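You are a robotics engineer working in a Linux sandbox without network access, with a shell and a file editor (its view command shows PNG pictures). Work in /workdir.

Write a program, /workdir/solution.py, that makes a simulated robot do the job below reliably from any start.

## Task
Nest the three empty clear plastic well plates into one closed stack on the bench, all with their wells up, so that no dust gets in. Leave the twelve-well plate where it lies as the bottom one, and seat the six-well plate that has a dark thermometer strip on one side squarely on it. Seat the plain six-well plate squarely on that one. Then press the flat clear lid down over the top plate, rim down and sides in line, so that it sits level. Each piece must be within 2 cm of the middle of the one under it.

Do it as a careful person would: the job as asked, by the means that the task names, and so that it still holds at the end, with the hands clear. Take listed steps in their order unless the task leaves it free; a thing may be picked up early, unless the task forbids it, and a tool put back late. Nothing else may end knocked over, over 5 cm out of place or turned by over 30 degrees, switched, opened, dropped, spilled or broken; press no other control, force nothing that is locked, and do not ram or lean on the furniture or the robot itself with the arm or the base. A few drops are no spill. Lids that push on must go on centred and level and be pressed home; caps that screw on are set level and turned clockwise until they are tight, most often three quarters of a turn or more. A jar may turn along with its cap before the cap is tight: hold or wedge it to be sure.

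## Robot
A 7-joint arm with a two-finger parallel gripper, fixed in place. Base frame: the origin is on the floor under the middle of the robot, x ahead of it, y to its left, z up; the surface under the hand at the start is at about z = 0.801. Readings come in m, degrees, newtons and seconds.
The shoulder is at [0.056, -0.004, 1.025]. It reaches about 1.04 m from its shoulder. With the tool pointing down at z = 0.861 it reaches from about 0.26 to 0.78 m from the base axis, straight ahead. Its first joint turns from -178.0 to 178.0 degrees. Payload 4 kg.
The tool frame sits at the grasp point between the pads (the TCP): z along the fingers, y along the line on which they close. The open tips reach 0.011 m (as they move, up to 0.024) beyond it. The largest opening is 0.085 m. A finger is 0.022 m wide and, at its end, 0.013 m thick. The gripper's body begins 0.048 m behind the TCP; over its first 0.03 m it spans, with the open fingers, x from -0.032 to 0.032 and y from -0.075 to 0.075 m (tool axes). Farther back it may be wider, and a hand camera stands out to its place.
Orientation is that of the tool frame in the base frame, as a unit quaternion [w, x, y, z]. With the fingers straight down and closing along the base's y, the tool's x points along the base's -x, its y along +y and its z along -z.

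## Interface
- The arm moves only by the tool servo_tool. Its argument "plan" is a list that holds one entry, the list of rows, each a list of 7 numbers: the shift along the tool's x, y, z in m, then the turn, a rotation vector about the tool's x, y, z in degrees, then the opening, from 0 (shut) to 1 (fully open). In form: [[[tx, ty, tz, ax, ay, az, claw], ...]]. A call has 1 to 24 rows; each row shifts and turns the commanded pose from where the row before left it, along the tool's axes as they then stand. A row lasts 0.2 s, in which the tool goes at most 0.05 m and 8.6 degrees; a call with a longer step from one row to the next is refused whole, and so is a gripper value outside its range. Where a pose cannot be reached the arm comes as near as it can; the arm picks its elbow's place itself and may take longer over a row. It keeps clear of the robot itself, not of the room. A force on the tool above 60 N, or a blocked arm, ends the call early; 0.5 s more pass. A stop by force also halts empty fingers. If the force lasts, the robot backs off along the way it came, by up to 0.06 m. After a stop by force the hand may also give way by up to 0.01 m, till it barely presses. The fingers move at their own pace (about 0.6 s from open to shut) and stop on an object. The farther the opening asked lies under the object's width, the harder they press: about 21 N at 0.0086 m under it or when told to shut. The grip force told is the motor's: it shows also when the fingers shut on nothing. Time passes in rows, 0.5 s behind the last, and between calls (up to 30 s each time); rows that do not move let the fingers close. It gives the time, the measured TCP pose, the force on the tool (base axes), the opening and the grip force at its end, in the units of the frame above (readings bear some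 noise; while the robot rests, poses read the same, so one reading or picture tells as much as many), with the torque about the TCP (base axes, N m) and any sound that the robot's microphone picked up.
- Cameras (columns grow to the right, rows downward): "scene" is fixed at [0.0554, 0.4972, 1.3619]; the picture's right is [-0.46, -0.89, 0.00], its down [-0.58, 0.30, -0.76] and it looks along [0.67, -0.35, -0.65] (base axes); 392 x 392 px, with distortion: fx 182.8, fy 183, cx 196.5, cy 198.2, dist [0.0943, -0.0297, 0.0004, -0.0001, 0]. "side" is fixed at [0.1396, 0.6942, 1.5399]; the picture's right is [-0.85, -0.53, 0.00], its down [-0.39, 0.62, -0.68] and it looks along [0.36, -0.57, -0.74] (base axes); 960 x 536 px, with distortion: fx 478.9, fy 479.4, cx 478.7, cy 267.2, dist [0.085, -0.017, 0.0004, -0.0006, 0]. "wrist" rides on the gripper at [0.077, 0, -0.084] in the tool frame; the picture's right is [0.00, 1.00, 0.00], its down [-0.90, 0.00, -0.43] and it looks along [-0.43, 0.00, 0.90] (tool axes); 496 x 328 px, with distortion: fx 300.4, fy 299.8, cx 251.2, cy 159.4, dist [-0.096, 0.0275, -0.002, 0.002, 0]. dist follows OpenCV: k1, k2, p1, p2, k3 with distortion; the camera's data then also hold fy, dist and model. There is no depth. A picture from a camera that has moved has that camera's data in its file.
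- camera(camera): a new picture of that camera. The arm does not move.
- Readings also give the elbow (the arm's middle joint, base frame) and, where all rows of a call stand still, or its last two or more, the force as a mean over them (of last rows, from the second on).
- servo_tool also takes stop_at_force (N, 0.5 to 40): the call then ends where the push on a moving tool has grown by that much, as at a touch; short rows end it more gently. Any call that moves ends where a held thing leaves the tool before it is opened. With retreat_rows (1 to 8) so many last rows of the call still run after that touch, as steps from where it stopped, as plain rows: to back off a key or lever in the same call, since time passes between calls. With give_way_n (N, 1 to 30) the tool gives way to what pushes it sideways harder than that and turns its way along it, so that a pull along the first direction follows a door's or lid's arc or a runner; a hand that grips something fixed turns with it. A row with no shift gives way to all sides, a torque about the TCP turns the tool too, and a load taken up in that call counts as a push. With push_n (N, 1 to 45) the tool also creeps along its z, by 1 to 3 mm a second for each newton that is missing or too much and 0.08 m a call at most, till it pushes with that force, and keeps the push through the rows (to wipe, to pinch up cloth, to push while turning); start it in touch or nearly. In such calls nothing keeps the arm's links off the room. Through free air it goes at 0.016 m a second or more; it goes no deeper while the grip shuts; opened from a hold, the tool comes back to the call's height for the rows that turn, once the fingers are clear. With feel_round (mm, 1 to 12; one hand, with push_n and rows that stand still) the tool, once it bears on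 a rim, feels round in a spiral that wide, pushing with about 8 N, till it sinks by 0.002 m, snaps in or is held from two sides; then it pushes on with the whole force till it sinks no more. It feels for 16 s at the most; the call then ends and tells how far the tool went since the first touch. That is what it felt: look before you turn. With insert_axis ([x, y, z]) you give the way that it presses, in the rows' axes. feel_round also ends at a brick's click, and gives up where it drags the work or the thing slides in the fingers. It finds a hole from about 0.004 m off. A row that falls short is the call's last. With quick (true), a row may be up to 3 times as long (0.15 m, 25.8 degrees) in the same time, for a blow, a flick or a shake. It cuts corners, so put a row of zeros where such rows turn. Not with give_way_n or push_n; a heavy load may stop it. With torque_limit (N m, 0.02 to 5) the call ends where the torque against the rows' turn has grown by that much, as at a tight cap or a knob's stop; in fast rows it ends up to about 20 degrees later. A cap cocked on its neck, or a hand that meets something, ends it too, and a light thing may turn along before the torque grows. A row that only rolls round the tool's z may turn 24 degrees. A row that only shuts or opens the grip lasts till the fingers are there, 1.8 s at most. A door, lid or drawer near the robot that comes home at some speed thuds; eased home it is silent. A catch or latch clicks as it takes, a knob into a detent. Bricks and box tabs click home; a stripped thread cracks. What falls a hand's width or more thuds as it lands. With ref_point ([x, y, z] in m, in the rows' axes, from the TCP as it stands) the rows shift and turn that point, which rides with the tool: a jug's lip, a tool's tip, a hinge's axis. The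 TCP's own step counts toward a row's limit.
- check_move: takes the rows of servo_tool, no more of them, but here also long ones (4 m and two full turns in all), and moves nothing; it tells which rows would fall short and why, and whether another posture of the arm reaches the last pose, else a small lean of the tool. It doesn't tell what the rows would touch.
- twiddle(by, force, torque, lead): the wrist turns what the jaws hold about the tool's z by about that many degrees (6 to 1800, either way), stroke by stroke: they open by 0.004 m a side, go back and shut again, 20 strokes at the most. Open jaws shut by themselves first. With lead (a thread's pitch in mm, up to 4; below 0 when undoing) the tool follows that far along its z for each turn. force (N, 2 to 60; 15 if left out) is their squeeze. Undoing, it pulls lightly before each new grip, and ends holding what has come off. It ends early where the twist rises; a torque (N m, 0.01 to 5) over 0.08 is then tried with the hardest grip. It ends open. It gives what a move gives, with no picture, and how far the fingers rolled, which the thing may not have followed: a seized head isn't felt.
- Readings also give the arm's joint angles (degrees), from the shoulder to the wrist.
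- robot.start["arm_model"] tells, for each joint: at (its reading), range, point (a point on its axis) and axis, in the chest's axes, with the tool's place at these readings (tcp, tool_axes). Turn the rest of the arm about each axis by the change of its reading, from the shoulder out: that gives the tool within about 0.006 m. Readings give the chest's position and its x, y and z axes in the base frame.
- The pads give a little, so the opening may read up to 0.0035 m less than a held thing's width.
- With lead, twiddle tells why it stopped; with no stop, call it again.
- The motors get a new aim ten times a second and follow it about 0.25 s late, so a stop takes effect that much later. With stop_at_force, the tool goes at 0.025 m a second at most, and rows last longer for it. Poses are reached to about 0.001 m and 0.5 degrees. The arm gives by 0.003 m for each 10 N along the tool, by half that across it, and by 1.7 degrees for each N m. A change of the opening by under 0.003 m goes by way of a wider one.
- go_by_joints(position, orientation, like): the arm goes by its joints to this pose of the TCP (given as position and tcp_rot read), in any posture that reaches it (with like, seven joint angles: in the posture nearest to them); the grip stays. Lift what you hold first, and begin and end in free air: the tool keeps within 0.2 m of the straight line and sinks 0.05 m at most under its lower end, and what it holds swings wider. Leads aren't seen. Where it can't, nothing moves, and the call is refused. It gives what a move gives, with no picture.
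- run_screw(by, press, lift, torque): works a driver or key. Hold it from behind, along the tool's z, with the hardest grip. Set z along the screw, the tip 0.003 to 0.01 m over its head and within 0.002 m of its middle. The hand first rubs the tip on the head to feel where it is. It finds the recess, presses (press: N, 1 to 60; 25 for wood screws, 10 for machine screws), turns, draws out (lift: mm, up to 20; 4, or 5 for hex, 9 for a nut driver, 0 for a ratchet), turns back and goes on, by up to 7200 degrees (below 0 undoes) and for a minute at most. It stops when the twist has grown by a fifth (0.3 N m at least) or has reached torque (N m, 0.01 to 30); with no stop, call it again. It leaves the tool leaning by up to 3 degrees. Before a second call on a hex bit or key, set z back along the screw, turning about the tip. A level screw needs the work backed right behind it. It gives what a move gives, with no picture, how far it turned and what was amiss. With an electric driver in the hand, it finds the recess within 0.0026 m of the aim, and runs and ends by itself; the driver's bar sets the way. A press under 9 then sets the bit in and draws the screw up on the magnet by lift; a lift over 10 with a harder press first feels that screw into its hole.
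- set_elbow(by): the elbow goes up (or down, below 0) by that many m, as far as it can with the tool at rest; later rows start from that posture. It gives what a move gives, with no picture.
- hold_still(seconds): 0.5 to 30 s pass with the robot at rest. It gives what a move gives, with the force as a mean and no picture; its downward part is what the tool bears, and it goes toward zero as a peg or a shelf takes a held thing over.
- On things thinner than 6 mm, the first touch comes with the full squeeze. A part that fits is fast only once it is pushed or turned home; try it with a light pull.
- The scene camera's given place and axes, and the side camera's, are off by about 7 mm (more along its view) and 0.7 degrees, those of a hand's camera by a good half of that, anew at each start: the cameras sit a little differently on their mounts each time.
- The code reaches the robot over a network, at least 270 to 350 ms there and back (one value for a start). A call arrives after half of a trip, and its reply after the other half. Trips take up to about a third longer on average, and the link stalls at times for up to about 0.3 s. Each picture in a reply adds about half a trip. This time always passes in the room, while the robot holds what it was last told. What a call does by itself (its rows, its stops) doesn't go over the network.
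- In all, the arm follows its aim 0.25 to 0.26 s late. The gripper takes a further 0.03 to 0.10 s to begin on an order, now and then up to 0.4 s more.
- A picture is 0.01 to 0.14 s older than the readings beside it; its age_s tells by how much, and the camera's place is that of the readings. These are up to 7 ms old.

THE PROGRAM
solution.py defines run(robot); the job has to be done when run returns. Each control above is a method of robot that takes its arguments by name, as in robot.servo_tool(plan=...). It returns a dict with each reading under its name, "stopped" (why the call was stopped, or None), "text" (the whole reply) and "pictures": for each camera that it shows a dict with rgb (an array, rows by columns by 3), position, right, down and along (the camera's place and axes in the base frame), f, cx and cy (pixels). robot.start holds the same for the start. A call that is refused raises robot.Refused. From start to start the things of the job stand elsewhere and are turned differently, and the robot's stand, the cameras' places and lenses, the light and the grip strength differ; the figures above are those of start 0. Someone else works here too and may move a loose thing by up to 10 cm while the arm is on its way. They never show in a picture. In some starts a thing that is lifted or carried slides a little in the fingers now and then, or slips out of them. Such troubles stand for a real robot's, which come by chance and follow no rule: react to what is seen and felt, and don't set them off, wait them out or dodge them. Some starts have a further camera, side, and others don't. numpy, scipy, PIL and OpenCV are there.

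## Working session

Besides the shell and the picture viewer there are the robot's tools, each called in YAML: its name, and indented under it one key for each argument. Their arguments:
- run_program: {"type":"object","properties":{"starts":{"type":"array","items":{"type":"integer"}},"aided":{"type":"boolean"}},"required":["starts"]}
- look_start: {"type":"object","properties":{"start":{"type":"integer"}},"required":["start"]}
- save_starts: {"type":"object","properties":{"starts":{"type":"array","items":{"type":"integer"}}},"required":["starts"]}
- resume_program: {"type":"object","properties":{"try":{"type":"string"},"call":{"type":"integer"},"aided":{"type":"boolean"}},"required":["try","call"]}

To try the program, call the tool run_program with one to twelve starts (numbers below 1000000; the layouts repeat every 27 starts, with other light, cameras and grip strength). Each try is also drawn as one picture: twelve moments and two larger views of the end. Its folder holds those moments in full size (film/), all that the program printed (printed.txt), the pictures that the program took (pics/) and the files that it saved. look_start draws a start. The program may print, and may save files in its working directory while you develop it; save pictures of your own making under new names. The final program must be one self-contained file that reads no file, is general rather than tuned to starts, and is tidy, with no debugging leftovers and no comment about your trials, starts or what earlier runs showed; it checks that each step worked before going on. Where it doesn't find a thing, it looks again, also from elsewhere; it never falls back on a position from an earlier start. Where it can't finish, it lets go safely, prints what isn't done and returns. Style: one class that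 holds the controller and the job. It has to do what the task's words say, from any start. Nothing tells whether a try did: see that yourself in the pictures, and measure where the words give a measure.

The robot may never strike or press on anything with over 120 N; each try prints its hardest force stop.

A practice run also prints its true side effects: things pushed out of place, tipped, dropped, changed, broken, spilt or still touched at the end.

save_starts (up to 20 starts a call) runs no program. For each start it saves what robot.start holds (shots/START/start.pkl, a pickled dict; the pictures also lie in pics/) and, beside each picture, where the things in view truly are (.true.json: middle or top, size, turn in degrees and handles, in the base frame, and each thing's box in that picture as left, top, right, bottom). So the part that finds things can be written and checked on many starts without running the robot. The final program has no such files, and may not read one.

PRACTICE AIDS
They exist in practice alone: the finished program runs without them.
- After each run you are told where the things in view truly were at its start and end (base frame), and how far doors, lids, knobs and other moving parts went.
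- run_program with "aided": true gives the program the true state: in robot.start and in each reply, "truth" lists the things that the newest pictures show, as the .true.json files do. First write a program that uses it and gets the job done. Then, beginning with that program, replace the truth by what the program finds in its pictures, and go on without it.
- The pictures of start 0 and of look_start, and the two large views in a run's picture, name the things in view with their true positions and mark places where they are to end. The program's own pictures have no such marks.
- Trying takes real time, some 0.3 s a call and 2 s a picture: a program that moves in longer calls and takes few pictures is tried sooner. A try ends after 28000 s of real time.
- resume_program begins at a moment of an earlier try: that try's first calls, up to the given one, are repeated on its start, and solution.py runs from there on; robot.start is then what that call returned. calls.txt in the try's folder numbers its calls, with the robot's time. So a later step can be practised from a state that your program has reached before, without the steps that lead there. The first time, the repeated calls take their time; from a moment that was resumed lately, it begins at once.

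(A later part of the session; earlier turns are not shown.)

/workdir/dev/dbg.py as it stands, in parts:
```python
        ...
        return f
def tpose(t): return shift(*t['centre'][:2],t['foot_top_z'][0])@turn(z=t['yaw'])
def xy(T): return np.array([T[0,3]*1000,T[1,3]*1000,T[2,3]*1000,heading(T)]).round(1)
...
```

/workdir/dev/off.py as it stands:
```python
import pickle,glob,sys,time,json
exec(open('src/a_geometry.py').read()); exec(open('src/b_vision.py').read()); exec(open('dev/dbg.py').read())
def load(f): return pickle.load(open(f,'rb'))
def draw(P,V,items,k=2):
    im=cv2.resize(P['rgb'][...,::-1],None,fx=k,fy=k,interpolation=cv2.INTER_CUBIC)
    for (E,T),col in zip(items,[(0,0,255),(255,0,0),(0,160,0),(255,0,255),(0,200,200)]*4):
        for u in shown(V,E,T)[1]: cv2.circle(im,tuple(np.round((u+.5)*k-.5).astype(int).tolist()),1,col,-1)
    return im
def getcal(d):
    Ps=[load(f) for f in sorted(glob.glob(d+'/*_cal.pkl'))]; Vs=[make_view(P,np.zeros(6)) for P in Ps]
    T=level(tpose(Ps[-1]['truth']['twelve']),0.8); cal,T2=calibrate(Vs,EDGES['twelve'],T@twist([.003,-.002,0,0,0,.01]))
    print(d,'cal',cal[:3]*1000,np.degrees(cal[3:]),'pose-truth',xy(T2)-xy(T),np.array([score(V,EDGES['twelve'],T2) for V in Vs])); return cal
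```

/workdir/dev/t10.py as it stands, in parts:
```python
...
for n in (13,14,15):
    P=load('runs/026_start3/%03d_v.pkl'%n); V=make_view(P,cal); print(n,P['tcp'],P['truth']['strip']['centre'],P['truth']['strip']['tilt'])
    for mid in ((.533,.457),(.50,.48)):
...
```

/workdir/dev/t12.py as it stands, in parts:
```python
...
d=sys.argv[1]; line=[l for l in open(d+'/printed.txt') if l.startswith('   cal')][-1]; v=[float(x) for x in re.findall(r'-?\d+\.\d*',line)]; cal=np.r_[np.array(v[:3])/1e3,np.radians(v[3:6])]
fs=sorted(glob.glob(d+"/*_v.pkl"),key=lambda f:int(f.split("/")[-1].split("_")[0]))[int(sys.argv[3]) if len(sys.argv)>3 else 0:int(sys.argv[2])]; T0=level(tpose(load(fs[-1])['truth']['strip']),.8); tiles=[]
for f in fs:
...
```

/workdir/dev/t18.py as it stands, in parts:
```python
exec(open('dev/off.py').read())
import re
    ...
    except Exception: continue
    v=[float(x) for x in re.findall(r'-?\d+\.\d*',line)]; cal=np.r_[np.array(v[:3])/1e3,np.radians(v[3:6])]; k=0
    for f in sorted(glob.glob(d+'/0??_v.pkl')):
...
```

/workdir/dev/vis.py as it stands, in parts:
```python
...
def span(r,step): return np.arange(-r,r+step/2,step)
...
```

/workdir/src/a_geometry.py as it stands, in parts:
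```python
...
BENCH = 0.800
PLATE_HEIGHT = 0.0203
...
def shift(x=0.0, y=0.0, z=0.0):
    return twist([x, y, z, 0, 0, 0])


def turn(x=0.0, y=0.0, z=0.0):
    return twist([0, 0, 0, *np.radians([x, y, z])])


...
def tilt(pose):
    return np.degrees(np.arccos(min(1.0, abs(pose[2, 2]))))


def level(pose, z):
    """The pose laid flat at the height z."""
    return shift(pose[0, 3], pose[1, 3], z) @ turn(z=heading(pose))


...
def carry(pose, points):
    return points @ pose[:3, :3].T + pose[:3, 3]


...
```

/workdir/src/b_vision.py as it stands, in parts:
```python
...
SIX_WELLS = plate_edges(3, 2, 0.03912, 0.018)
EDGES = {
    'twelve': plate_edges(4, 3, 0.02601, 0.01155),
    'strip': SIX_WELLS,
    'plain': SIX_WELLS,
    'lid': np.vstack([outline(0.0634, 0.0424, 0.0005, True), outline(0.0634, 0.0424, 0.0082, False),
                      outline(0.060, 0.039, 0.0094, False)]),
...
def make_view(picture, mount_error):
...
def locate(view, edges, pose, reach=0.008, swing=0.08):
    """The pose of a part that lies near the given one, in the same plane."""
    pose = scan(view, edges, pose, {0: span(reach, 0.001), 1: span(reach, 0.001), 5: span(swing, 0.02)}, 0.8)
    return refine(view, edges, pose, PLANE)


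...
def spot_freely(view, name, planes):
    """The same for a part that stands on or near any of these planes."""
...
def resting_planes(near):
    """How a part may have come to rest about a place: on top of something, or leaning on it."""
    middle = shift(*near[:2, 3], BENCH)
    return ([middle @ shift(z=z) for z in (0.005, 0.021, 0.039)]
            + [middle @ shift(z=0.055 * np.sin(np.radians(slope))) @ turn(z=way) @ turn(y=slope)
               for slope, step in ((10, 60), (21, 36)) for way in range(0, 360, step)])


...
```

run_program:
  starts: [28,30,34]
  aided: true

```text
start 28: the program ran to its end; ended at 477 s after 237 calls; force stops 1, the hardest at 70 N; side effects: plate was pushed out of place; picture: runs/043_start28/film.png
truly, at the start (base frame, m): six-well plate with thermometer strip middle [0.431, 0.394, 0.81], turned 161.0 degrees; twelve-well plate middle [0.204, 0.239, 0.81], turned 7.0 degrees; six-well plate middle [0.609, 0.132, 0.81], turned 122.0 degrees; well plate lid middle [0.479, -0.009, 0.805], turned -88.0 degrees; apply button middle [0.507, 0.311, 0.834], slid to -0.0 (shut 0.0, open 0.004); feed button middle [0.533, 0.284, 0.834], slid to -0.0 (shut 0.0, open 0.004); reset button middle [0.56, 0.258, 0.834], slid to -0.0 (shut 0.0, open 0.004); labeller power switch middle [0.586, 0.231, 0.839], turned to 60.0 degrees (shut 0.0, open 60.0); printer cover middle [0.608, 0.485, 1.012], turned to -0.0 degrees (shut 0.0, open 165.0); print head lever middle [0.465, 0.595, 0.994], turned to -0.0 degrees (shut 0.0, open 85.0); ribbon supply knob middle [0.605, 0.562, 1.054], turned to 0.0 degrees (shut 0.0, open 360.0); label reel middle [0.694, 0.494, 1.012], turned -45.0 degrees; liner rewind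 knob middle [0.639, 0.528, 0.916], turned to 0.0 degrees (shut 0.0, open 360.0); ribbon take-up knob middle [0.538, 0.626, 1.053], turned to 0.0 degrees (shut 0.0, open 360.0)
truly, at the end (base frame, m): six-well plate with thermometer strip middle [0.235, 0.301, 0.828], turned -152.0 degrees; twelve-well plate middle [0.235, 0.301, 0.81], turned 28.0 degrees; six-well plate middle [0.235, 0.301, 0.846], turned -152.0 degrees; well plate lid middle [0.195, 0.406, 0.805], turned 25.0 degrees; apply button middle [0.507, 0.311, 0.834], slid to -0.0 (shut 0.0, open 0.004); print head lever middle [0.465, 0.595, 0.994], turned to -0.0 degrees (shut 0.0, open 85.0); feed button middle [0.533, 0.284, 0.834], slid to -0.0 (shut 0.0, open 0.004); reset button middle [0.56, 0.258, 0.834], slid to -0.0 (shut 0.0, open 0.004); wing screw middle [0.458, 0.697, 0.84], turned to 0.0 degrees (shut 0.0, open 180.0); print head middle [0.525, 0.643, 0.961], slid to -0.0 (shut 0.0, open 0.01); pinch roller lever middle [0.491, 0.695, 0.886], turned to 0.0 degrees (shut 0.0, open 50.0); labeller power switch middle [0.586, 0.231, 0.839], turned to 60.0 degrees (shut 0.0, open 60.0); printer cover middle [0.608, 0.485, 1.012], turned to -0.0 degrees (shut 0.0, open 165.0); ribbon take-up knob middle [0.538, 0.626, 1.053], turned to 0.0 degrees (shut 0.0, open 360.0); applicator pad middle [0.497, 0.723, 0.964], slid to 0.0 (shut 0.0, open 0.09)
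truly, parts that move: apply button slides from 0 (shut) to 4 (open) mm: -0 at the start, -0 to -0 on the way, -0 at the end; feed button slides from 0 (shut) to 4 (open) mm: -0 at the start, -0 to -0 on the way, -0 at the end; reset button slides from 0 (shut) to 4 (open) mm: -0 at the start, -0 to -0 on the way, -0 at the end; labeller power switch turns from 0 (shut) to 60 (open) degrees: 60 at the start, 60 to 60 on the way, 60 at the end; printer cover turns from 0 (shut) to 165 (open) degrees: -0 at the start, -0 to -0 on the way, -0 at the end; print head lever turns from 0 (shut) to 85 (open) degrees: -0 at the start, -0 to -0 on the way, -0 at the end; ribbon supply knob turns from 0 (shut) to 360 (open) degrees: 0 at the start, 0 to 0 on the way, 0 at the end; liner rewind knob turns from 0 (shut) to 360 (open) degrees: 0 at the start, 0 to 0 on the way, 0 at the end
0.6  247.8  820.1 -160.7] t6
   inspect lid 0.55 [ 249.2  249.9  813.3 -161.2] t9
  366 slid     [-0.  -0.   0.8 -0.   0.   0. ] F [-0.7 -1.   2.8] M [-0.03 -0.03 -0.01] w 0.0 
   inspect lid 0.47 [ 231.8  296.9  814.6 -161.7] t11
  390 slid     [-0.  -0.  -0.3  0.   0.  -0. ] F [-0.1 -0.4 -1.1] M [-0.02  0.06  0.02] w 0.1 
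   inspect lid 0.54 [208.8 375.3 808.1  25.7] t8
   inspect lid 0.52 [207.3 377.1 800.   26.1] t0
Trying again: the move was stopped: stopped in row 3: the force on the tool passed its limit at 70 N (the readings are from after the stop); the commanded pose is now the measured one.
   at 399.3 [212.1 376.  866.1  25.7] 0.085
      TRUE strip [236 308 828] -152.0 t0 [0.818, 0.838] plain [236 308 846] -152.0 t0 [0.836, 0.857] lid [195 406 805] 25.0 t0 [0.8, 0.81]
   inspect lid 0.96 [195.  406.1 800.   25.2] t0
   inspect lid 0.92 [195.2 406.1 800.   25.2] t0
Trying again: the finger did not go down beside the lid.
   at 416.6 [193.7 400.9 831.1  25.1] 0.0853
      TRUE strip [235 303 828] -152.0 t0 [0.818, 0.838] plain [235 303 846] -152.0 t0 [0.836, 0.856] lid [195 406 805] 25.0 t0 [0.8, 0.81]
   inspect lid 0.93 [195.  406.1 800.   25.2] t0
Trying again: the finger did not go down beside the lid.
   at 433.9 [192.9 400.9 830.8  25.2] 0.085
      TRUE strip [235 303 828] -152.0 t0 [0.818, 0.838] plain [235 303 846] -152.0 t0 [0.836, 0.856] lid [195 406 805] 25.0 t0 [0.8, 0.81]
   inspect lid 0.92 [194.9 406.1 800.   25.2] t0
Trying again: the finger did not go down beside the lid.
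   at 445.6 [193.4 402.2 830.8  25. ] 0.0849
      TRUE strip [235 302 828] -152.0 t0 [0.818, 0.838] plain [235 302 846] -152.0 t0 [0.836, 0.856] lid [195 406 805] 25.0 t0 [0.8, 0.81]
   inspect lid 0.91 [195.1 406.2 800.   25.2] t0
Trying again: the finger did not go down beside the lid.
   at 462.9 [193.5 400.9 831.   25.2] 0.0851
      TRUE strip [235 301 828] -152.0 t0 [0.818, 0.838] plain [235 301 846] -152.0 t0 [0.836, 0.856] lid [195 406 805] 25.0 t0 [0.8, 0.81]
   inspect lid 0.94 [195.  406.1 800.   25.2] t0
Trying again: the finger did not go down beside the lid.
   at 474.0 [194.1 400.6 830.6  25.3] 0.0856
      TRUE strip [235 301 828] -152.0 t0 [0.818, 0.838] plain [235 301 846] -152.0 t0 [0.836, 0.856] lid [195 406 805] 25.0 t0 [0.8, 0.81]
GAVE UP too many tries failed
      TRUE twelve [235 301 810] 28.0 t0 [0.8, 0.82] strip [235 301 828] -152.0 t0 [0.818, 0.838] plain [235 301 846] -152.0 t0 [0.836, 0.857] lid [195 406 805] 25.0 t0 [0.8, 0.81]

start 30: the program ran to its end; ended at 816 s after 338 calls; force stops 2, the hardest at 66 N; side effects: plate was pushed out of place; picture: runs/043_start30/film.png
truly, at the start (base frame, m): six-well plate with thermometer strip middle [0.531, 0.454, 0.81], turned 27.0 degrees; twelve-well plate middle [0.551, 0.136, 0.81], turned 165.0 degrees; six-well plate middle [0.721, 0.098, 0.81], turned -126.0 degrees; well plate lid middle [0.746, -0.147, 0.805], turned 149.0 degrees
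truly, at the end (base frame, m): six-well plate with thermometer strip middle [0.411, 0.238, 0.828], turned 4.0 degrees; twelve-well plate middle [0.411, 0.238, 0.81], turned -176.0 degrees; six-well plate middle [0.411, 0.238, 0.846], turned 4.0 degrees; well plate lid middle [0.415, 0.17, 0.832], turned -176.0 degrees; apply button middle [0.578, 0.311, 0.834], slid to -0.0 (shut 0.0, open 0.004); feed button middle [0.604, 0.284, 0.834], slid to -0.0 (shut 0.0, open 0.004); reset button middle [0.631, 0.258, 0.834], slid to -0.0 (shut 0.0, open 0.004); labeller power switch middle [0.657, 0.231, 0.839], turned to 60.0 degrees (shut 0.0, open 60.0); printer cover middle [0.679, 0.485, 1.012], turned to -0.0 degrees (shut 0.0, open 165.0); print head lever middle [0.535, 0.595, 0.994], turned to -0.0 degrees (shut 0.0, open 85.0); liner rewind knob middle [0.71, 0.528, 0.916], turned to 0.0 degrees (shut 0.0, open 360.0)
truly, parts that move: apply button slides from 0 (shut) to 4 (open) mm: -0 at the start, -0 to -0 on the way, -0 at the end; feed button slides from 0 (shut) to 4 (open) mm: -0 at the start, -0 to -0 on the way, -0 at the end; print head lever turns from 0 (shut) to 85 (open) degrees: -0 at the start, -0 to -0 on the way, -0 at the end; reset button slides from 0 (shut) to 4 (open) mm: -0 at the start, -0 to -0 on the way, -0 at the end; labeller power switch turns from 0 (shut) to 60 (open) degrees: 60 at the start, 60 to 60 on the way, 60 at the end; printer cover turns from 0 (shut) to 165 (open) degrees: -0 at the start, -0 to -0 on the way, -0 at the end; liner rewind knob turns from 0 (shut) to 360 (open) degrees: 0 at the start, 0 to 0 on the way, 0 at the end; ribbon supply knob turns from 0 (shut) to 360 (open) degrees: 0 at the start, 0 to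 0 on the way, 0 at the end
.  1.  0. -0.  0.] F [-1.2  1.6  3.5] M [ 0.    0.03 -0.02] w 0.0 
   inspect lid 0.45 [445.4 188.9 821.6 177. ] t20
  666 slid     [ 0.  -0.   1.6 -0.  -0.   0. ] F [0.5 0.4 5.3] M [ 0.03 -0.09 -0.04] w 0.0 
   inspect lid 0.48 [419.6 207.1 822.2   4.1] t8
   inspect lid 0.48 [ 419.2  206.1  816.3 -179.5] t11
  703 slid     [-0.  -0.   1.1 -0.  -0.  -0. ] F [ 0.3 -1.5  3.6] M [0.02 0.05 0.01] w 0.1 
   inspect lid 0.56 [409.7 241.  827.8   1.7] t0
Trying again: the move was stopped: stopped in row 2: the force on the tool passed its limit at 66 N (the readings are from after the stop); the commanded pose is now the measured one.
   at 723.9 [408.2 237.7 872.9   2.1] 0.0845
      TRUE strip [408 250 828] 3.0 t0 [0.818, 0.838] plain [408 250 847] 3.0 t0 [0.836, 0.857] lid [412 176 832] -178.0 t42 [0.8, 0.865]
   inspect lid 0.50 [410.1 248.9 826.9   3.1] t3
Trying again: the move was stopped: stopped in row 3: the force on the tool passed its limit at 62 N (the readings are from after the stop); the commanded pose is now the measured one.
   at 736.7 [409.9 249.2 864.7   3.3] 0.0856
      TRUE strip [404 272 828] 5.0 t0 [0.818, 0.838] plain [404 272 846] 5.0 t0 [0.836, 0.857] lid [411 198 832] -175.0 t42 [0.8, 0.865]
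   inspect lid 0.54 [406.7 272.1 839.9   5.1] t4
   inspect lid 0.59 [406.8 271.6 839.5   5. ] t4
  767 slid     [ 0.   0.   1.3 -0.   0.  -0. ] F [1.9 1.1 4.5] M [-0.02 -0.01  0.  ] w 0.0 
   inspect lid 0.53 [414.6 236.1 845.4   4.4] t2
Trying again: the finger did not go down beside the lid.
   at 789.0 [412.3 230.7 874.9   4.3] 0.0854
      TRUE strip [411 238 828] 4.0 t0 [0.818, 0.838] plain [411 238 846] 4.0 t0 [0.836, 0.857] lid [415 168 832] -176.0 t42 [0.8, 0.865]
   inspect lid 0.63 [411.1 236.2 845.    4.4] t1
Trying again: the finger did not go down beside the lid.
   at 803.1 [408.1 231.9 874.2   4.4] 0.0847
      TRUE strip [411 238 828] 4.0 t0 [0.818, 0.838] plain [411 238 846] 4.0 t0 [0.836, 0.857] lid [415 169 832] -176.0 t42 [0.8, 0.865]
   inspect lid 0.59 [410.8 236.2 844.4   4.3] t3
Trying again: the finger did not go down beside the lid.
   at 813.0 [408.1 230.2 874.5   4.5] 0.0851
      TRUE strip [411 238 828] 4.0 t0 [0.818, 0.838] plain [411 238 846] 4.0 t0 [0.836, 0.857] lid [415 170 832] -176.0 t42 [0.8, 0.865]
GAVE UP too many tries failed
      TRUE twelve [411 238 810] -176.0 t0 [0.8, 0.82] strip [411 238 828] 4.0 t0 [0.818, 0.838] plain [411 238 846] 4.0 t0 [0.836, 0.857] lid [415 170 832] -176.0 t42 [0.8, 0.865]

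start 34: the program ran to its end; ended at 315 s after 171 calls; force stops 0; side effects: none; picture: runs/043_start34/film.png
truly, at the start (base frame, m): six-well plate with thermometer strip middle [0.482, 0.474, 0.81], turned 92.0 degrees; twelve-well plate middle [0.346, 0.286, 0.81], turned 6.0 degrees; six-well plate middle [0.721, 0.153, 0.81], turned 28.0 degrees; well plate lid middle [0.53, 0.113, 0.805], turned -64.0 degrees
truly, at the end (base frame, m): six-well plate with thermometer strip middle [0.339, 0.332, 0.828], turned -174.0 degrees; twelve-well plate middle [0.339, 0.332, 0.81], turned 6.0 degrees; six-well plate middle [0.339, 0.332, 0.846], turned -174.0 degrees; well plate lid middle [0.339, 0.332, 0.854], turned 6.0 degrees; apply button middle [0.613, 0.346, 0.834], slid to -0.0 (shut 0.0, open 0.004); feed button middle [0.64, 0.319, 0.834], slid to -0.0 (shut 0.0, open 0.004); reset button middle [0.666, 0.293, 0.834], slid to -0.0 (shut 0.0, open 0.004); labeller power switch middle [0.692, 0.267, 0.839], turned to 60.0 degrees (shut 0.0, open 60.0); print head lever middle [0.571, 0.631, 0.994], turned to -0.0 degrees (shut 0.0, open 85.0); printer cover middle [0.714, 0.52, 1.012], turned to -0.0 degrees (shut 0.0, open 165.0)
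truly, parts that move: apply button slides from 0 (shut) to 4 (open) mm: -0 at the start, -0 to -0 on the way, -0 at the end; feed button slides from 0 (shut) to 4 (open) mm: -0 at the start, -0 to -0 on the way, -0 at the end; reset button slides from 0 (shut) to 4 (open) mm: -0 at the start, -0 to -0 on the way, -0 at the end; print head lever turns from 0 (shut) to 85 (open) degrees: -0 at the start, -0 to -0 on the way, -0 at the end; labeller power switch turns from 0 (shut) to 60 (open) degrees: 60 at the start, 60 to 60 on the way, 60 at the end; printer cover turns from 0 (shut) to 165 (open) degrees: -0 at the start, -0 to -0 on the way, -0 at the end; print head slides from 0 (shut) to 10 (open) mm: -0 at the start, -0 to -0 on the way, -0 at the end; liner rewind knob turns from 0 (shut) to 360 (open) degrees: 0 at the start, 0 to 0 on the way, 0 at the end
   inspect twelve 0.75 [345.8 284.2 800.    6. ] t0
   cal [-3.02  1.77 -4.38] [-0.12  0.14 -0.02] [0.75 0.63 0.72 0.74]
   inspect strip 0.76 [481.7 473.7 800.   91.6] t0
   strip [0.15 0.15] [0.3 0.3]
   strip [0.33 0.07] [1.1 4.3]
   strip [0.33 0.07] [1.1 4.3]
   strip [0.33 0.07] [1.1 4.3]
   pinch 32.40
   grasp 0.75 [ -0.36   0.37 -32.76   0.07  -0.05   0.02]
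   inspect twelve 0.60 [345.2 286.8 800.    6.1] t0
   grasp 0.75 [ -0.36   0.41 -32.62   0.09  -0.06   0.09]
   63 press    [-4.  -5.   1.1 -0.2  0.1 -0.1] F [0.3 0.6 4.4] M [-0.15 -0.   -0.01] w 12.4 
   inspect twelve 0.61 [346.2 292.5 800.    5.9] t0
   grasp 0.77 [ -0.34   0.28 -32.6   -0.48  -0.25   0.07]
   78 press    [ 4.5  4.6 -0.1 -0.  -0.   0.2] F [0.4 0.7 4.4] M [-0.05 -0.15  0.02] w 12.4 
   misfit 0.55 0.68 [-0.05 -0.03  0.08 -0.32  0.03 -0.  ]
   inspect plain 0.84 [720.9 152.7 800.   27.6] t0
   pinch 31.20
   grasp 0.82 [ -0.51   0.39 -31.68   0.14   0.19   0.08]
   inspect strip 0.54 [346.2 291.6 818.    6. ] t0
   grasp 0.74 [ -0.45   0.45 -31.61   0.19   0.15   0.1 ]
  155 press    [-4.9 -5.  -0.1  0.1 -0.1 -0.4] F [-0.1  0.   4. ] M [ 0.01 -0.09  0.03] w 11.9 
   misfit 0.43 0.66 [-0.02  0.03  0.1  -0.17  0.1  -0.06]
== plates 163.6
SNAP plates 95
   inspect lid 0.73 [530.  113.3 800.  115.6] t0
   tips 2.4 2.5 F 12.1 w 86.0
   inspect plain 0.61 [344.8 291.6 836.    5.6] t0
   grasp 0.50 [ -4.42  -1.28 -19.84  -0.96   0.64  -0.47]
  233 on       [-0.6 -0.2 -3.8  0.1  0.1  0.1] F [-0.2 -0.   0.2] M [ 0.02  0.01 -0.05] w 86.0 
  238 rolled   [ 0.3 -0.3  1.1 -0.3  0.1 -0.2] F [-0.3 -0.8  0.3] M [0.   0.02 0.04] w 85.3 
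STAGED PUSH
Trying again: pushed.
   at 253.4 [ 335.8  300.   925.6 -174.7] 0.0
      TRUE strip [341 332 828] -174.0 t0 [0.818, 0.838] plain [341 332 846] -174.0 t0 [0.836, 0.857] lid [340 352 856] 6.0 t7 [0.846, 0.866]
   inspect plain 0.58 [340.6 331.9 836.    5.5] t0
   inspect plain 0.64 [340.6 332.2 836.    5.6] t0
   proud 7.4 
   inspect plain 0.65 [340.6 332.4 836.    5.6] t0
   inspect plain 0.59 [338.5 331.8 836.    5.9] t0
   proud 2.0 
   proud 1.6 
      TRUE lid [339 332 854] 6.0 t0 [0.849, 0.859] plain [339 332 846] -174.0 t0 [0.836, 0.857]
== lid 313.8
      TRUE twelve [339 332 810] 6.0 t0 [0.8, 0.82] strip [339 332 828] -174.0 t0 [0.818, 0.838] plain [339 332 846] -174.0 t0 [0.836, 0.857] lid [339 332 854] 6.0 t0 [0.849, 0.859]
```

```bash
cd /workdir; grep -h -B3 "left the tool\|slipped out" runs/0[234]*/printed.txt | grep -c "left the tool"; for f in runs/0[234]*/printed.txt; do n=$(grep -c "left the tool\|slipped out" $f); [ $n -gt 0 ] && echo "$f $n pinches $(grep -c pinch $f) lids $(grep -c tips $f): $(grep -A3 'left the tool\|slipped out' $f | grep inspect | awk '{print $2}' | tr '\n' ' ')"; done; echo total pinches $(cat runs/0[34]*/printed.txt | grep -c pinch) lids $(cat runs/0[34]*/printed.txt | grep -c tips); grep -A200 "STAGED PUSH" runs/043_start30/printed.txt | cut -c1-180 | head -60
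```

```text
22
runs/026_start14/printed.txt 1 pinches 0 lids 0: 
runs/027_start14/printed.txt 2 pinches 3 lids 0: plain plain 
runs/027_start8/printed.txt 1 pinches 3 lids 0: strip 
runs/032_start12/printed.txt 2 pinches 4 lids 1: strip strip 
runs/032_start7/printed.txt 1 pinches 3 lids 1: plain 
runs/033_start5/printed.txt 1 pinches 4 lids 1: strip 
runs/036_start11/printed.txt 1 pinches 3 lids 1: strip 
runs/036_start15/printed.txt 1 pinches 2 lids 1: plain 
runs/036_start17/printed.txt 1 pinches 2 lids 2: lid 
runs/038_start18/printed.txt 1 pinches 2 lids 0: plain 
runs/038_start23/printed.txt 2 pinches 4 lids 2: strip strip 
runs/038_start24/printed.txt 1 pinches 3 lids 1: strip 
runs/038_start26/printed.txt 1 pinches 3 lids 2: plain 
runs/040_start26/printed.txt 2 pinches 4 lids 2: plain plain 
runs/041_start27/printed.txt 1 pinches 6 lids 0: strip 
runs/041_start29/printed.txt 1 pinches 7 lids 0: plain 
runs/043_start28/printed.txt 1 pinches 2 lids 1: plain 
runs/043_start30/printed.txt 2 pinches 4 lids 1: strip plain 
total pinches 106 lids 127
STAGED PUSH
Trying again: pushed.
   at 327.5 [575.6 121.9 924.4 -14.8] 0.0001
      TRUE strip [554 136 828] -15.0 t0 [0.818, 0.838] plain [554 136 846] -15.0 t0 [0.836, 0.857] lid [512  76 832] 159.0 t42 [0.8, 0.865]
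   inspect plain 0.60 [554.9 135.6 836.  165.5] t0
   proud -0.1 
   inspect lid 0.51 [558.2 134.4 826.8 165.6] t22
  362 slid     [ 0.  -0.   1.3  0.  -0.  -0. ] F [ 2.5 -0.6  4.3] M [-0.03  0.04 -0.01] w 0.0 
   inspect lid 0.48 [535.6 140.6 807.7 163.2] t9
   inspect lid 0.48 [536.1 141.4 821.2 -14.1] t17
  397 slid     [ 0.  -0.   0.9 -0.   0.   0. ] F [1.7 0.3 3.1] M [ 0.01  0.01 -0.01] w 0.0 
   inspect lid 0.48 [494.9 150.7 808.3 -12.8] t7
  418 slid     [ 0.  -0.   1.2  0.   0.  -0. ] F [-0.6  1.2  3.9] M [-0.    0.07  0.01] w 0.0 
   inspect lid 0.52 [550.7 129.5 825.4  -7.3] t21
   inspect lid 0.49 [551.1 134.2 826.9  -6.5] t18
  453 slid     [ 0. -0.  1.  0. -0. -0.] F [1.4 0.5 3.3] M [0.   0.01 0.01] w 0.0 
Trying again: the lid does not lie where it can be picked up.
   at 454.6 [493.4 138.  908.9   3.7] 0.0
      TRUE strip [514 140 828] -7.0 t0 [0.818, 0.838] plain [513 140 846] -7.0 t0 [0.836, 0.857] lid [503  71 832] 170.0 t42 [0.8, 0.865]
   inspect plain 0.60 [513.9 139.9 836.  173.4] t0
   inspect plain 0.64 [514.  139.5 836.  173.4] t0
   proud -0.1 
   inspect lid 0.50 [519.1 136.7 814.8 171. ] t11
   inspect lid 0.46 [516.3 139.5 825.   -5.3] t21
  502 slid     [ 0.  -0.   0.7  0.  -0.  -0. ] F [0.9 0.8 2.5] M [ 0.05 -0.   -0.01] w 0.0 
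   inspect lid 0.48 [510.7 114.7 801.5  84.1] t11
   inspect lid 0.55 [494.3 106.7 832.5 173.4] t21
   inspect lid 0.51 [497.  110.7 826.1  -5.5] t19
  557 slid     [-0.   0.   1.1 -0.   0.  -0. ] F [1.3 0.  3.8] M [ 0.03 -0.02  0.01] w 0.1 
   inspect lid 0.48 [461.1 110.5 819.1 171.6] t10
  579 slid     [-0.  -0.   0.8  0.  -0.   0. ] F [ 1.3 -0.6  2.7] M [-0.1  -0.04  0.01] w 0.1 
   inspect lid 0.41 [442.  194.4 832.7  -1.7] t16
   inspect lid 0.49 [452.3 188.9 828.7 174.1] t19
  618 slid     [ 0.  -0.   1.5  0.   0.  -0. ] F [ 1.5 -0.5  4.9] M [-0.05  0.02  0.03] w 0.1 
Trying again: the lid does not lie where it can be picked up.
   at 619.6 [400.2 216.8 909.4  14.6] 0.0001
      TRUE strip [408 212 828] -4.0 t0 [0.818, 0.838] plain [408 212 846] -4.0 t0 [0.836, 0.857] lid [400 144 832] 172.0 t42 [0.8, 0.865]
   inspect lid 0.50 [405.8 217.8 820.8  -2.6] t17
  642 slid     [ 0.  0.  1.  0. -0.  0.] F [-1.2  1.6  3.5] M [ 0.    0.03 -0.02] w 0.0 
   inspect lid 0.45 [445.4 188.9 821.6 177. ] t20
  666 slid     [ 0.  -0.   1.6 -0.  -0.   0. ] F [0.5 0.4 5.3] M [ 0.03 -0.09 -0.04] w 0.0 
   inspect lid 0.48 [419.6 207.1 822.2   4.1] t8
   inspect lid 0.48 [ 419.2  206.1  816.3 -179.5] t11
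  703 slid     [-0.  -0.   1.1 -0.  -0.  -0. ] F [ 0.3 -1.5  3.6] M [0.02 0.05 0.01] w 0.1 
   inspect lid 0.56 [409.7 241.  827.8   1.7] t0
Trying again: the move was stopped: stopped in row 2: the force on the tool passed its limit at 66 N (the readings are from after the stop); the commanded pose is now the measured 
   at 723.9 [408.2 237.7 872.9   2.1] 0.0845
      TRUE strip [408 250 828] 3.0 t0 [0.818, 0.838] plain [408 250 847] 3.0 t0 [0.836, 0.857] lid [412 176 832] -178.0 t42 [0.8, 0.865]
   inspect lid 0.50 [410.1 248.9 826.9   3.1] t3
Trying again: the move was stopped: stopped in row 3: the force on the tool passed its limit at 62 N (the readings are from after the stop); the commanded pose is now the measured 
   at 736.7 [409.9 249.2 864.7   3.3] 0.0856
      TRUE strip [404 272 828] 5.0 t0 [0.818, 0.838] plain [404 272 846] 5.0 t0 [0.836, 0.857] lid [411 198 832] -175.0 t42 [0.8, 0.865]
   inspect lid 0.54 [406.7 272.1 839.9   5.1] t4
   inspect lid 0.59 [406.8 271.6 839.5   5. ] t4
  767 slid     [ 0.   0.   1.3 -0.   0.  -0. ] F [1.9 1.1 4.5] M [-0.02 -0.01  0.  ] w 0.0 
   inspect lid 0.53 [414.6 236.1 845.4   4.4] t2
Trying again: the finger did not go down beside the lid.
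   at 789.0 [412.3 230.7 874.9   4.3] 0.0854
      TRUE strip [411 238 828] 4.0 t0 [0.818, 0.838] plain [411 238 846] 4.0 t0 [0.836, 0.857] lid [415 168 832] -176.0 t42 [0.8, 0.865]
   inspect lid 0.63 [411.1 236.2 845.    4.4] t1
```

```bash
cd /workdir; grep -A16 "STAGED PUSH" runs/043_start28/printed.txt | cut -c1-180 | head -60; python - <<'E'
exec(open('dev/off.py').read())
ims=[]
for d in ('runs/043_start28','runs/043_start30'):
    fs=[f for f in sorted(glob.glob(d+'/*_v.pkl')) if load(f)['truth']['lid']['tilt']>12 and load(f)['truth']['lid']['foot_top_z'][0]<.81]
    print([(f[-9:-6],load(f)['truth']['lid']['tilt']) for f in fs])
    for f in fs[1:4]:
        im=cv2.resize(load(f)['rgb'][...,::-1],None,fx=1.3,fy=1.3,interpolation=cv2.INTER_CUBIC); cv2.putText(im,f[5:-6],(3,16),0,.55,(0,0,255),2); ims.append(im)
ims+=[0*ims[0]]*(6-len(ims))
cv2.imwrite('v/m.png',np.vstack([np.hstack(ims[:3]),np.hstack(ims[3:])]))
E
```

```text
STAGED PUSH
Trying again: pushed.
   at 222.2 [210.8 246.1 925.1   7.3] 0.0
      TRUE strip [204 236 828] -173.0 t0 [0.818, 0.838] plain [204 236 846] -173.0 t0 [0.836, 0.857] lid [201 305 832] 2.0 t42 [0.8, 0.865]
   inspect plain 0.79 [203.9 235.9 836.    6.8] t0
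   proud -0.2 
   inspect lid 0.49 [ 204.9  238.8  816.5 -173.5] t9
  255 slid     [-0.   0.   0.8 -0.   0.   0. ] F [-0.3 -1.2  2.8] M [0.02 0.04 0.02] w 0.2 
   inspect lid 0.44 [ 196.8  269.9  818.  -174.5] t7
   inspect lid 0.47 [ 194.8  269.8  823.6 -174.2] t20
  292 slid     [ 0.  -0.   1.1  0.  -0.   0. ] F [-0.8 -1.5  3.7] M [-0.   -0.01  0.01] w 0.2 
   inspect lid 0.46 [168.6 293.8 813.8   7.3] t14
  318 slid     [ 0.   0.   1.2 -0.  -0.  -0. ] F [-1.1  0.9  4.1] M [ 0.09 -0.    0.01] w 0.1 
Trying again: the move was stopped: stopped in row 3: the held thing left the tool; the commanded pose is now the measured one.
   at 319.7 [223.2 285.4 894.   58.2] 0.0001
      TRUE strip [247 251 828] -161.0 t0 [0.818, 0.838] plain [248 251 846] -161.0 t0 [0.836, 0.857] lid [238 321 832] 14.0 t42 [0.8, 0.865]
   inspect plain 0.73 [247.3 251.4 836.   19. ] t0
[('026', 42), ('027', 42), ('028', 42), ('029', 42), ('030', 42), ('031', 42), ('032', 42), ('033', 42), ('034', 42), ('035', 42), ('036', 42), ('037', 42), ('038', 21), ('039', 21)]
[('037', 42), ('038', 42), ('039', 42), ('040', 42), ('041', 42), ('042', 42), ('043', 42), ('044', 42), ('045', 42), ('046', 42), ('047', 42), ('048', 42), ('049', 42), ('050', 42), ('051', 42), ('052', 42), ('053', 42), ('054', 42), ('055', 42), ('056', 42), ('057', 42), ('058', 42), ('059', 42), ('060', 42), ('061', 42), ('062', 42), ('063', 42), ('064', 42), ('065', 42), ('066', 42), ('067', 42), ('068', 42), ('069', 42), ('070', 42), ('071', 42), ('072', 42), ('073', 42)]
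```

View /workdir/v/m.png

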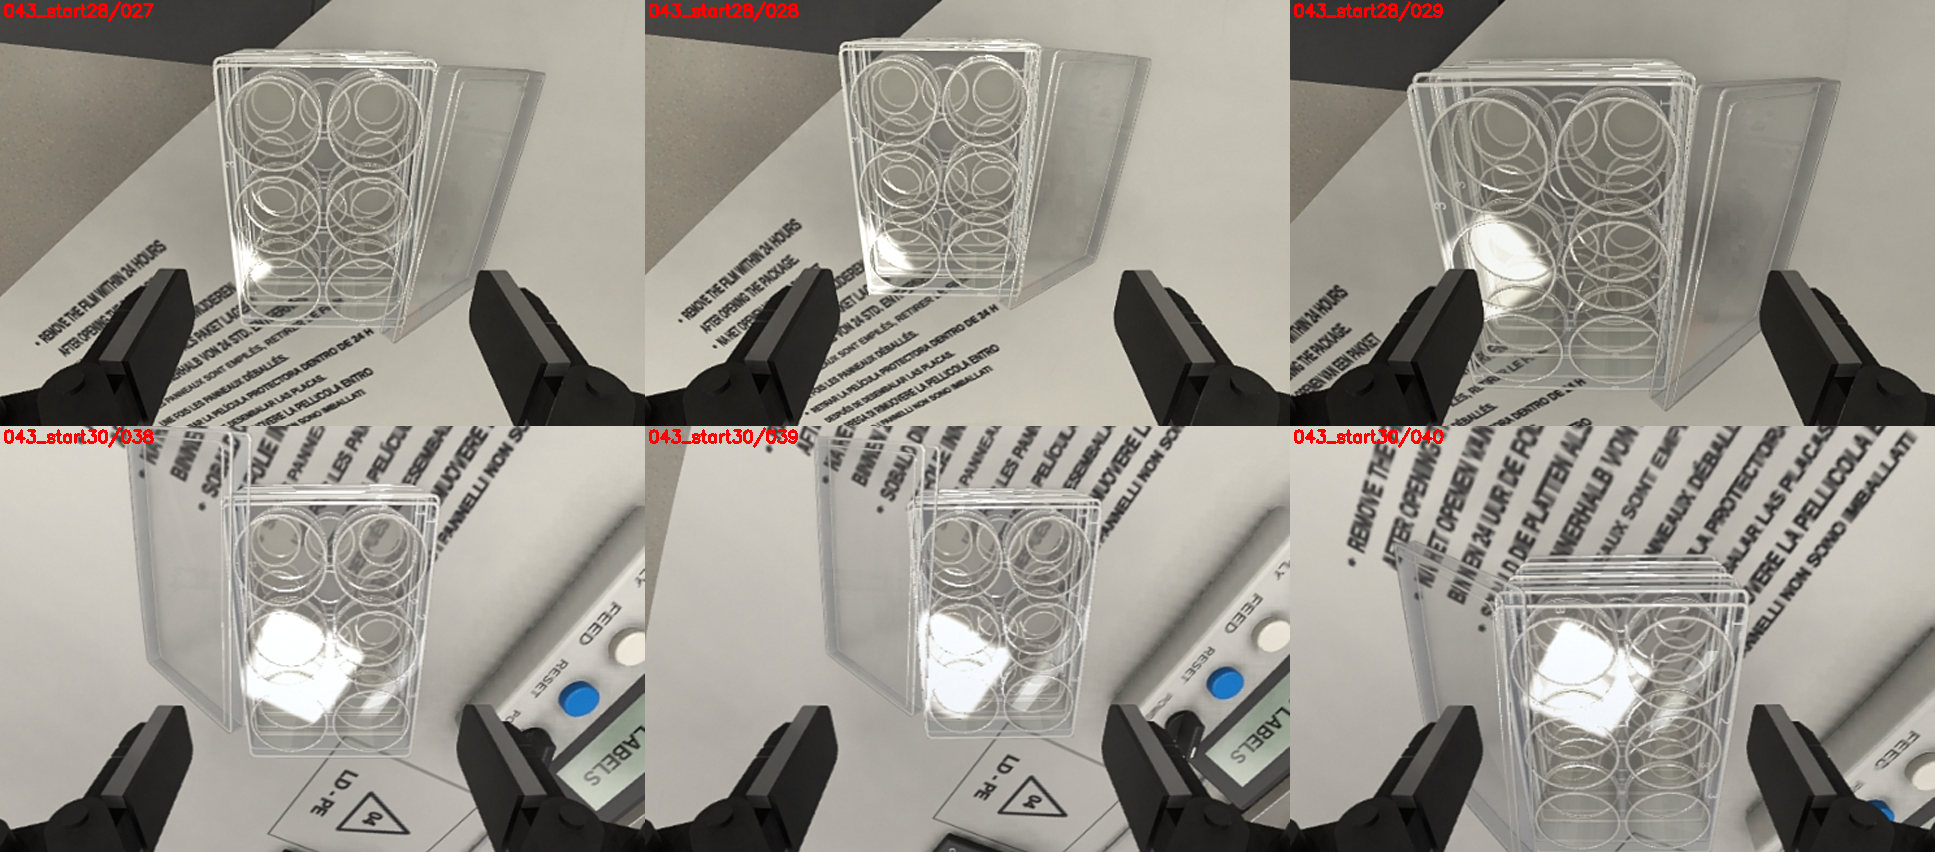

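```bash
cd /workdir; grep -B4 -A6 "left the tool\|slipped out" runs/036_start17/printed.txt | cut -c1-170; cat > dev/t19.py <<'E'
exec(open('dev/off.py').read())
import re
def leaning_planes(top):
    planes=[]
    for way in range(0,360,30):
        reach=abs(turn(z=way)[:2,0])@[0.061,0.040]
        for length in (0.127,0.105,0.085,0.072):
            planes.append(top@turn(z=way)@shift(reach,0,PLATE_HEIGHT)@turn(y=np.degrees(np.arcsin((top[2,3]+PLATE_HEIGHT-BENCH)/length))))
    return planes
def inside(pose,top):
    p=carry(inv(top)@pose,np.array([[x,y,0] for x in span(.064,.016) for y in span(.042,.014)]))
    return bool(((abs(p[:,:2])<[.054,.032]).all(1)&(p[:,2]<PLATE_HEIGHT-.005)).any())
ims=[]
for d,ids in (('runs/043_start28',(27,28,30,33)),('runs/043_start30',(38,39,41,45,50))):
    line=[l for l in open(d+'/printed.txt') if l.startswith('   cal')][-1]; v=[float(x) for x in re.findall(r'-?\d+\.\d*',line)]; cal=np.r_[np.array(v[:3])/1e3,np.radians(v[3:6])]
    for i in ids:
        P=load(d+'/%03d_v.pkl'%i); V=make_view(P,cal); top=locate(V,SIX_WELLS,level(tpose(P['truth']['plain']),.836)); t=time.time()
        f=[x for x in spot_freely(V,'lid',leaning_planes(top)+resting_planes(top)) if not inside(x[1],top) and x[1][2,3]>.797]
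        print(d,i,P['truth']['lid']['centre'],P['truth']['lid']['yaw'],'%.0fs'%(time.time()-t)); 
        for a,b in f[:4]: print('     %.2f'%a,xy(b),'t%.0f'%tilt(b),'low %.0f'%(carry(b,EDGES['lid'][:,:3])[:,2].min()*1e3))
        ims.append(draw(P,V,[(EDGES['lid'],f[0][1])],1))
cv2.imwrite('v/m.png',np.vstack([np.hstack(ims[k:k+3]) for k in (0,3,6)]))
E
python dev/t19.py
```

```text
   misfit 0.45 0.70 [-0.35  0.08  0.55 -0.1   0.25  0.06]
== stacked plain 183.5
   inspect lid 0.73 [619.5  -6.7 800.  173.4] t0
   tips 5.2 5.7 F 29.8 w 86.4
Trying again: the move was stopped: stopped in row 18: the held thing left the tool; the commanded pose is now the measured one.
   at 218.1 [619.6  -3.1 819.7  -7.1] 0.0853
      TRUE strip [434 179 828] -60.0 t0 [0.818, 0.838] plain [434 179 846] -60.0 t0 [0.836, 0.857] lid [622  -2 805] 173.0 t0 [0.8, 0.81]
   inspect lid 0.71 [621.3  -1.  800.  173.2] t0
   tips 2.1 1.9 F 14.9 w 86.2
   inspect plain 0.64 [434.7 178.6 836.  119.7] t0
   grasp 0.57 [  1.89   0.56 -15.71   0.43   0.76  -0.42]
runs/043_start28 27 [0.201, 0.305, 0.832] 2.0 34s
     0.44 [194.5 217.3 913.1   9.4] t48 low 859
     0.44 [ 198.   238.3  902.5 -172.9] t52 low 869
     0.40 [ 196.6  247.7  889.1 -174.6] t35 low 847
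     0.40 [177.5 261.7 868.9 -74.3] t36 low 830
runs/043_start28 28 [0.2, 0.305, 0.832] 2.0 32s
     0.41 [ 201.3  299.1  823.3 -179.9] t47 low 792
     0.36 [187.7 227.5 895.4   7.1] t27 low 867
     0.36 [180.7 243.2 916.3 -82.3] t52 low 865
     0.35 [177.2 263.9 871.5 -72.3] t37 low 831
runs/043_start28 30 [0.19, 0.342, 0.832] 3.0 34s
     0.45 [187.6 267.  901.6   9.5] t51 low 867
     0.45 [177.8 253.7 894.7  11.6] t27 low 864
     0.42 [ 187.6  270.7  902.6 -173.6] t52 low 869
     0.42 [ 93.3 267.7 797.  -84.5] t17 low 776
runs/043_start28 33 [0.238, 0.321, 0.832] 14.0 35s
     0.47 [ 239.4  241.8  886.3 -168.4] t24 low 859
     0.47 [ 240.   242.2  884.2 -168.2] t23 low 857
     0.40 [222.7 246.4 896.7  18.1] t43 low 868
     0.39 [218.2 244.4 910.8  18.7] t52 low 878
runs/043_start30 38 [0.512, 0.076, 0.832] 159.0 31s
     0.43 [536.9 125.6 892.1  -9.5] t26 low 862
     0.41 [ 497.2  159.8  922.7 -100.2] t62 low 859
     0.41 [547.6 140.  903.3 163.9] t52 low 869
     0.38 [532.4 123.1 905.2  -8.7] t32 low 869
runs/043_start30 39 [0.513, 0.077, 0.832] 159.0 31s
     0.45 [535.8 122.1 894.9  -8.9] t26 low 864
     0.42 [532.9 119.9 903.9  -8.1] t31 low 868
     0.39 [541.6 121.5 897.2 -11.6] t42 low 848
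     0.35 [536.6 123.2 891.5 -12.4] t25 low 860
runs/043_start30 41 [0.507, 0.079, 0.832] 161.0 34s
     0.44 [ 501.7  139.7  923.5 -104.8] t53 low 872
     0.41 [ 516.   181.4  874.9 -104. ] t27 low 856
     0.41 [525.5 142.9 889.2  -8.4] t47 low 854
     0.40 [505.3 132.1 896.5  -8.1] t26 low 866
runs/043_start30 45 [0.503, 0.071, 0.832] 170.0 34s
     0.49 [508.6 142.1 879.6  -2.4] t22 low 853
     0.42 [507.8 142.  881.8 166.9] t28 low 851
     0.42 [ 466.2  119.4  936.4 -100.2] t52 low 881
     0.42 [487.  166.  890.2 -97. ] t24 low 861
runs/043_start30 50 [0.481, 0.044, 0.832] 171.0 36s
     0.46 [591.2 105.3 803.4  83.3] t12 low 789
     0.45 [590.3 103.9 798.8  83.4] t9 low 789
     0.44 [590.   98.9 798.7  84.4] t15 low 780
     0.44 [589.9 101.  797.2  84.1] t10 low 786
```

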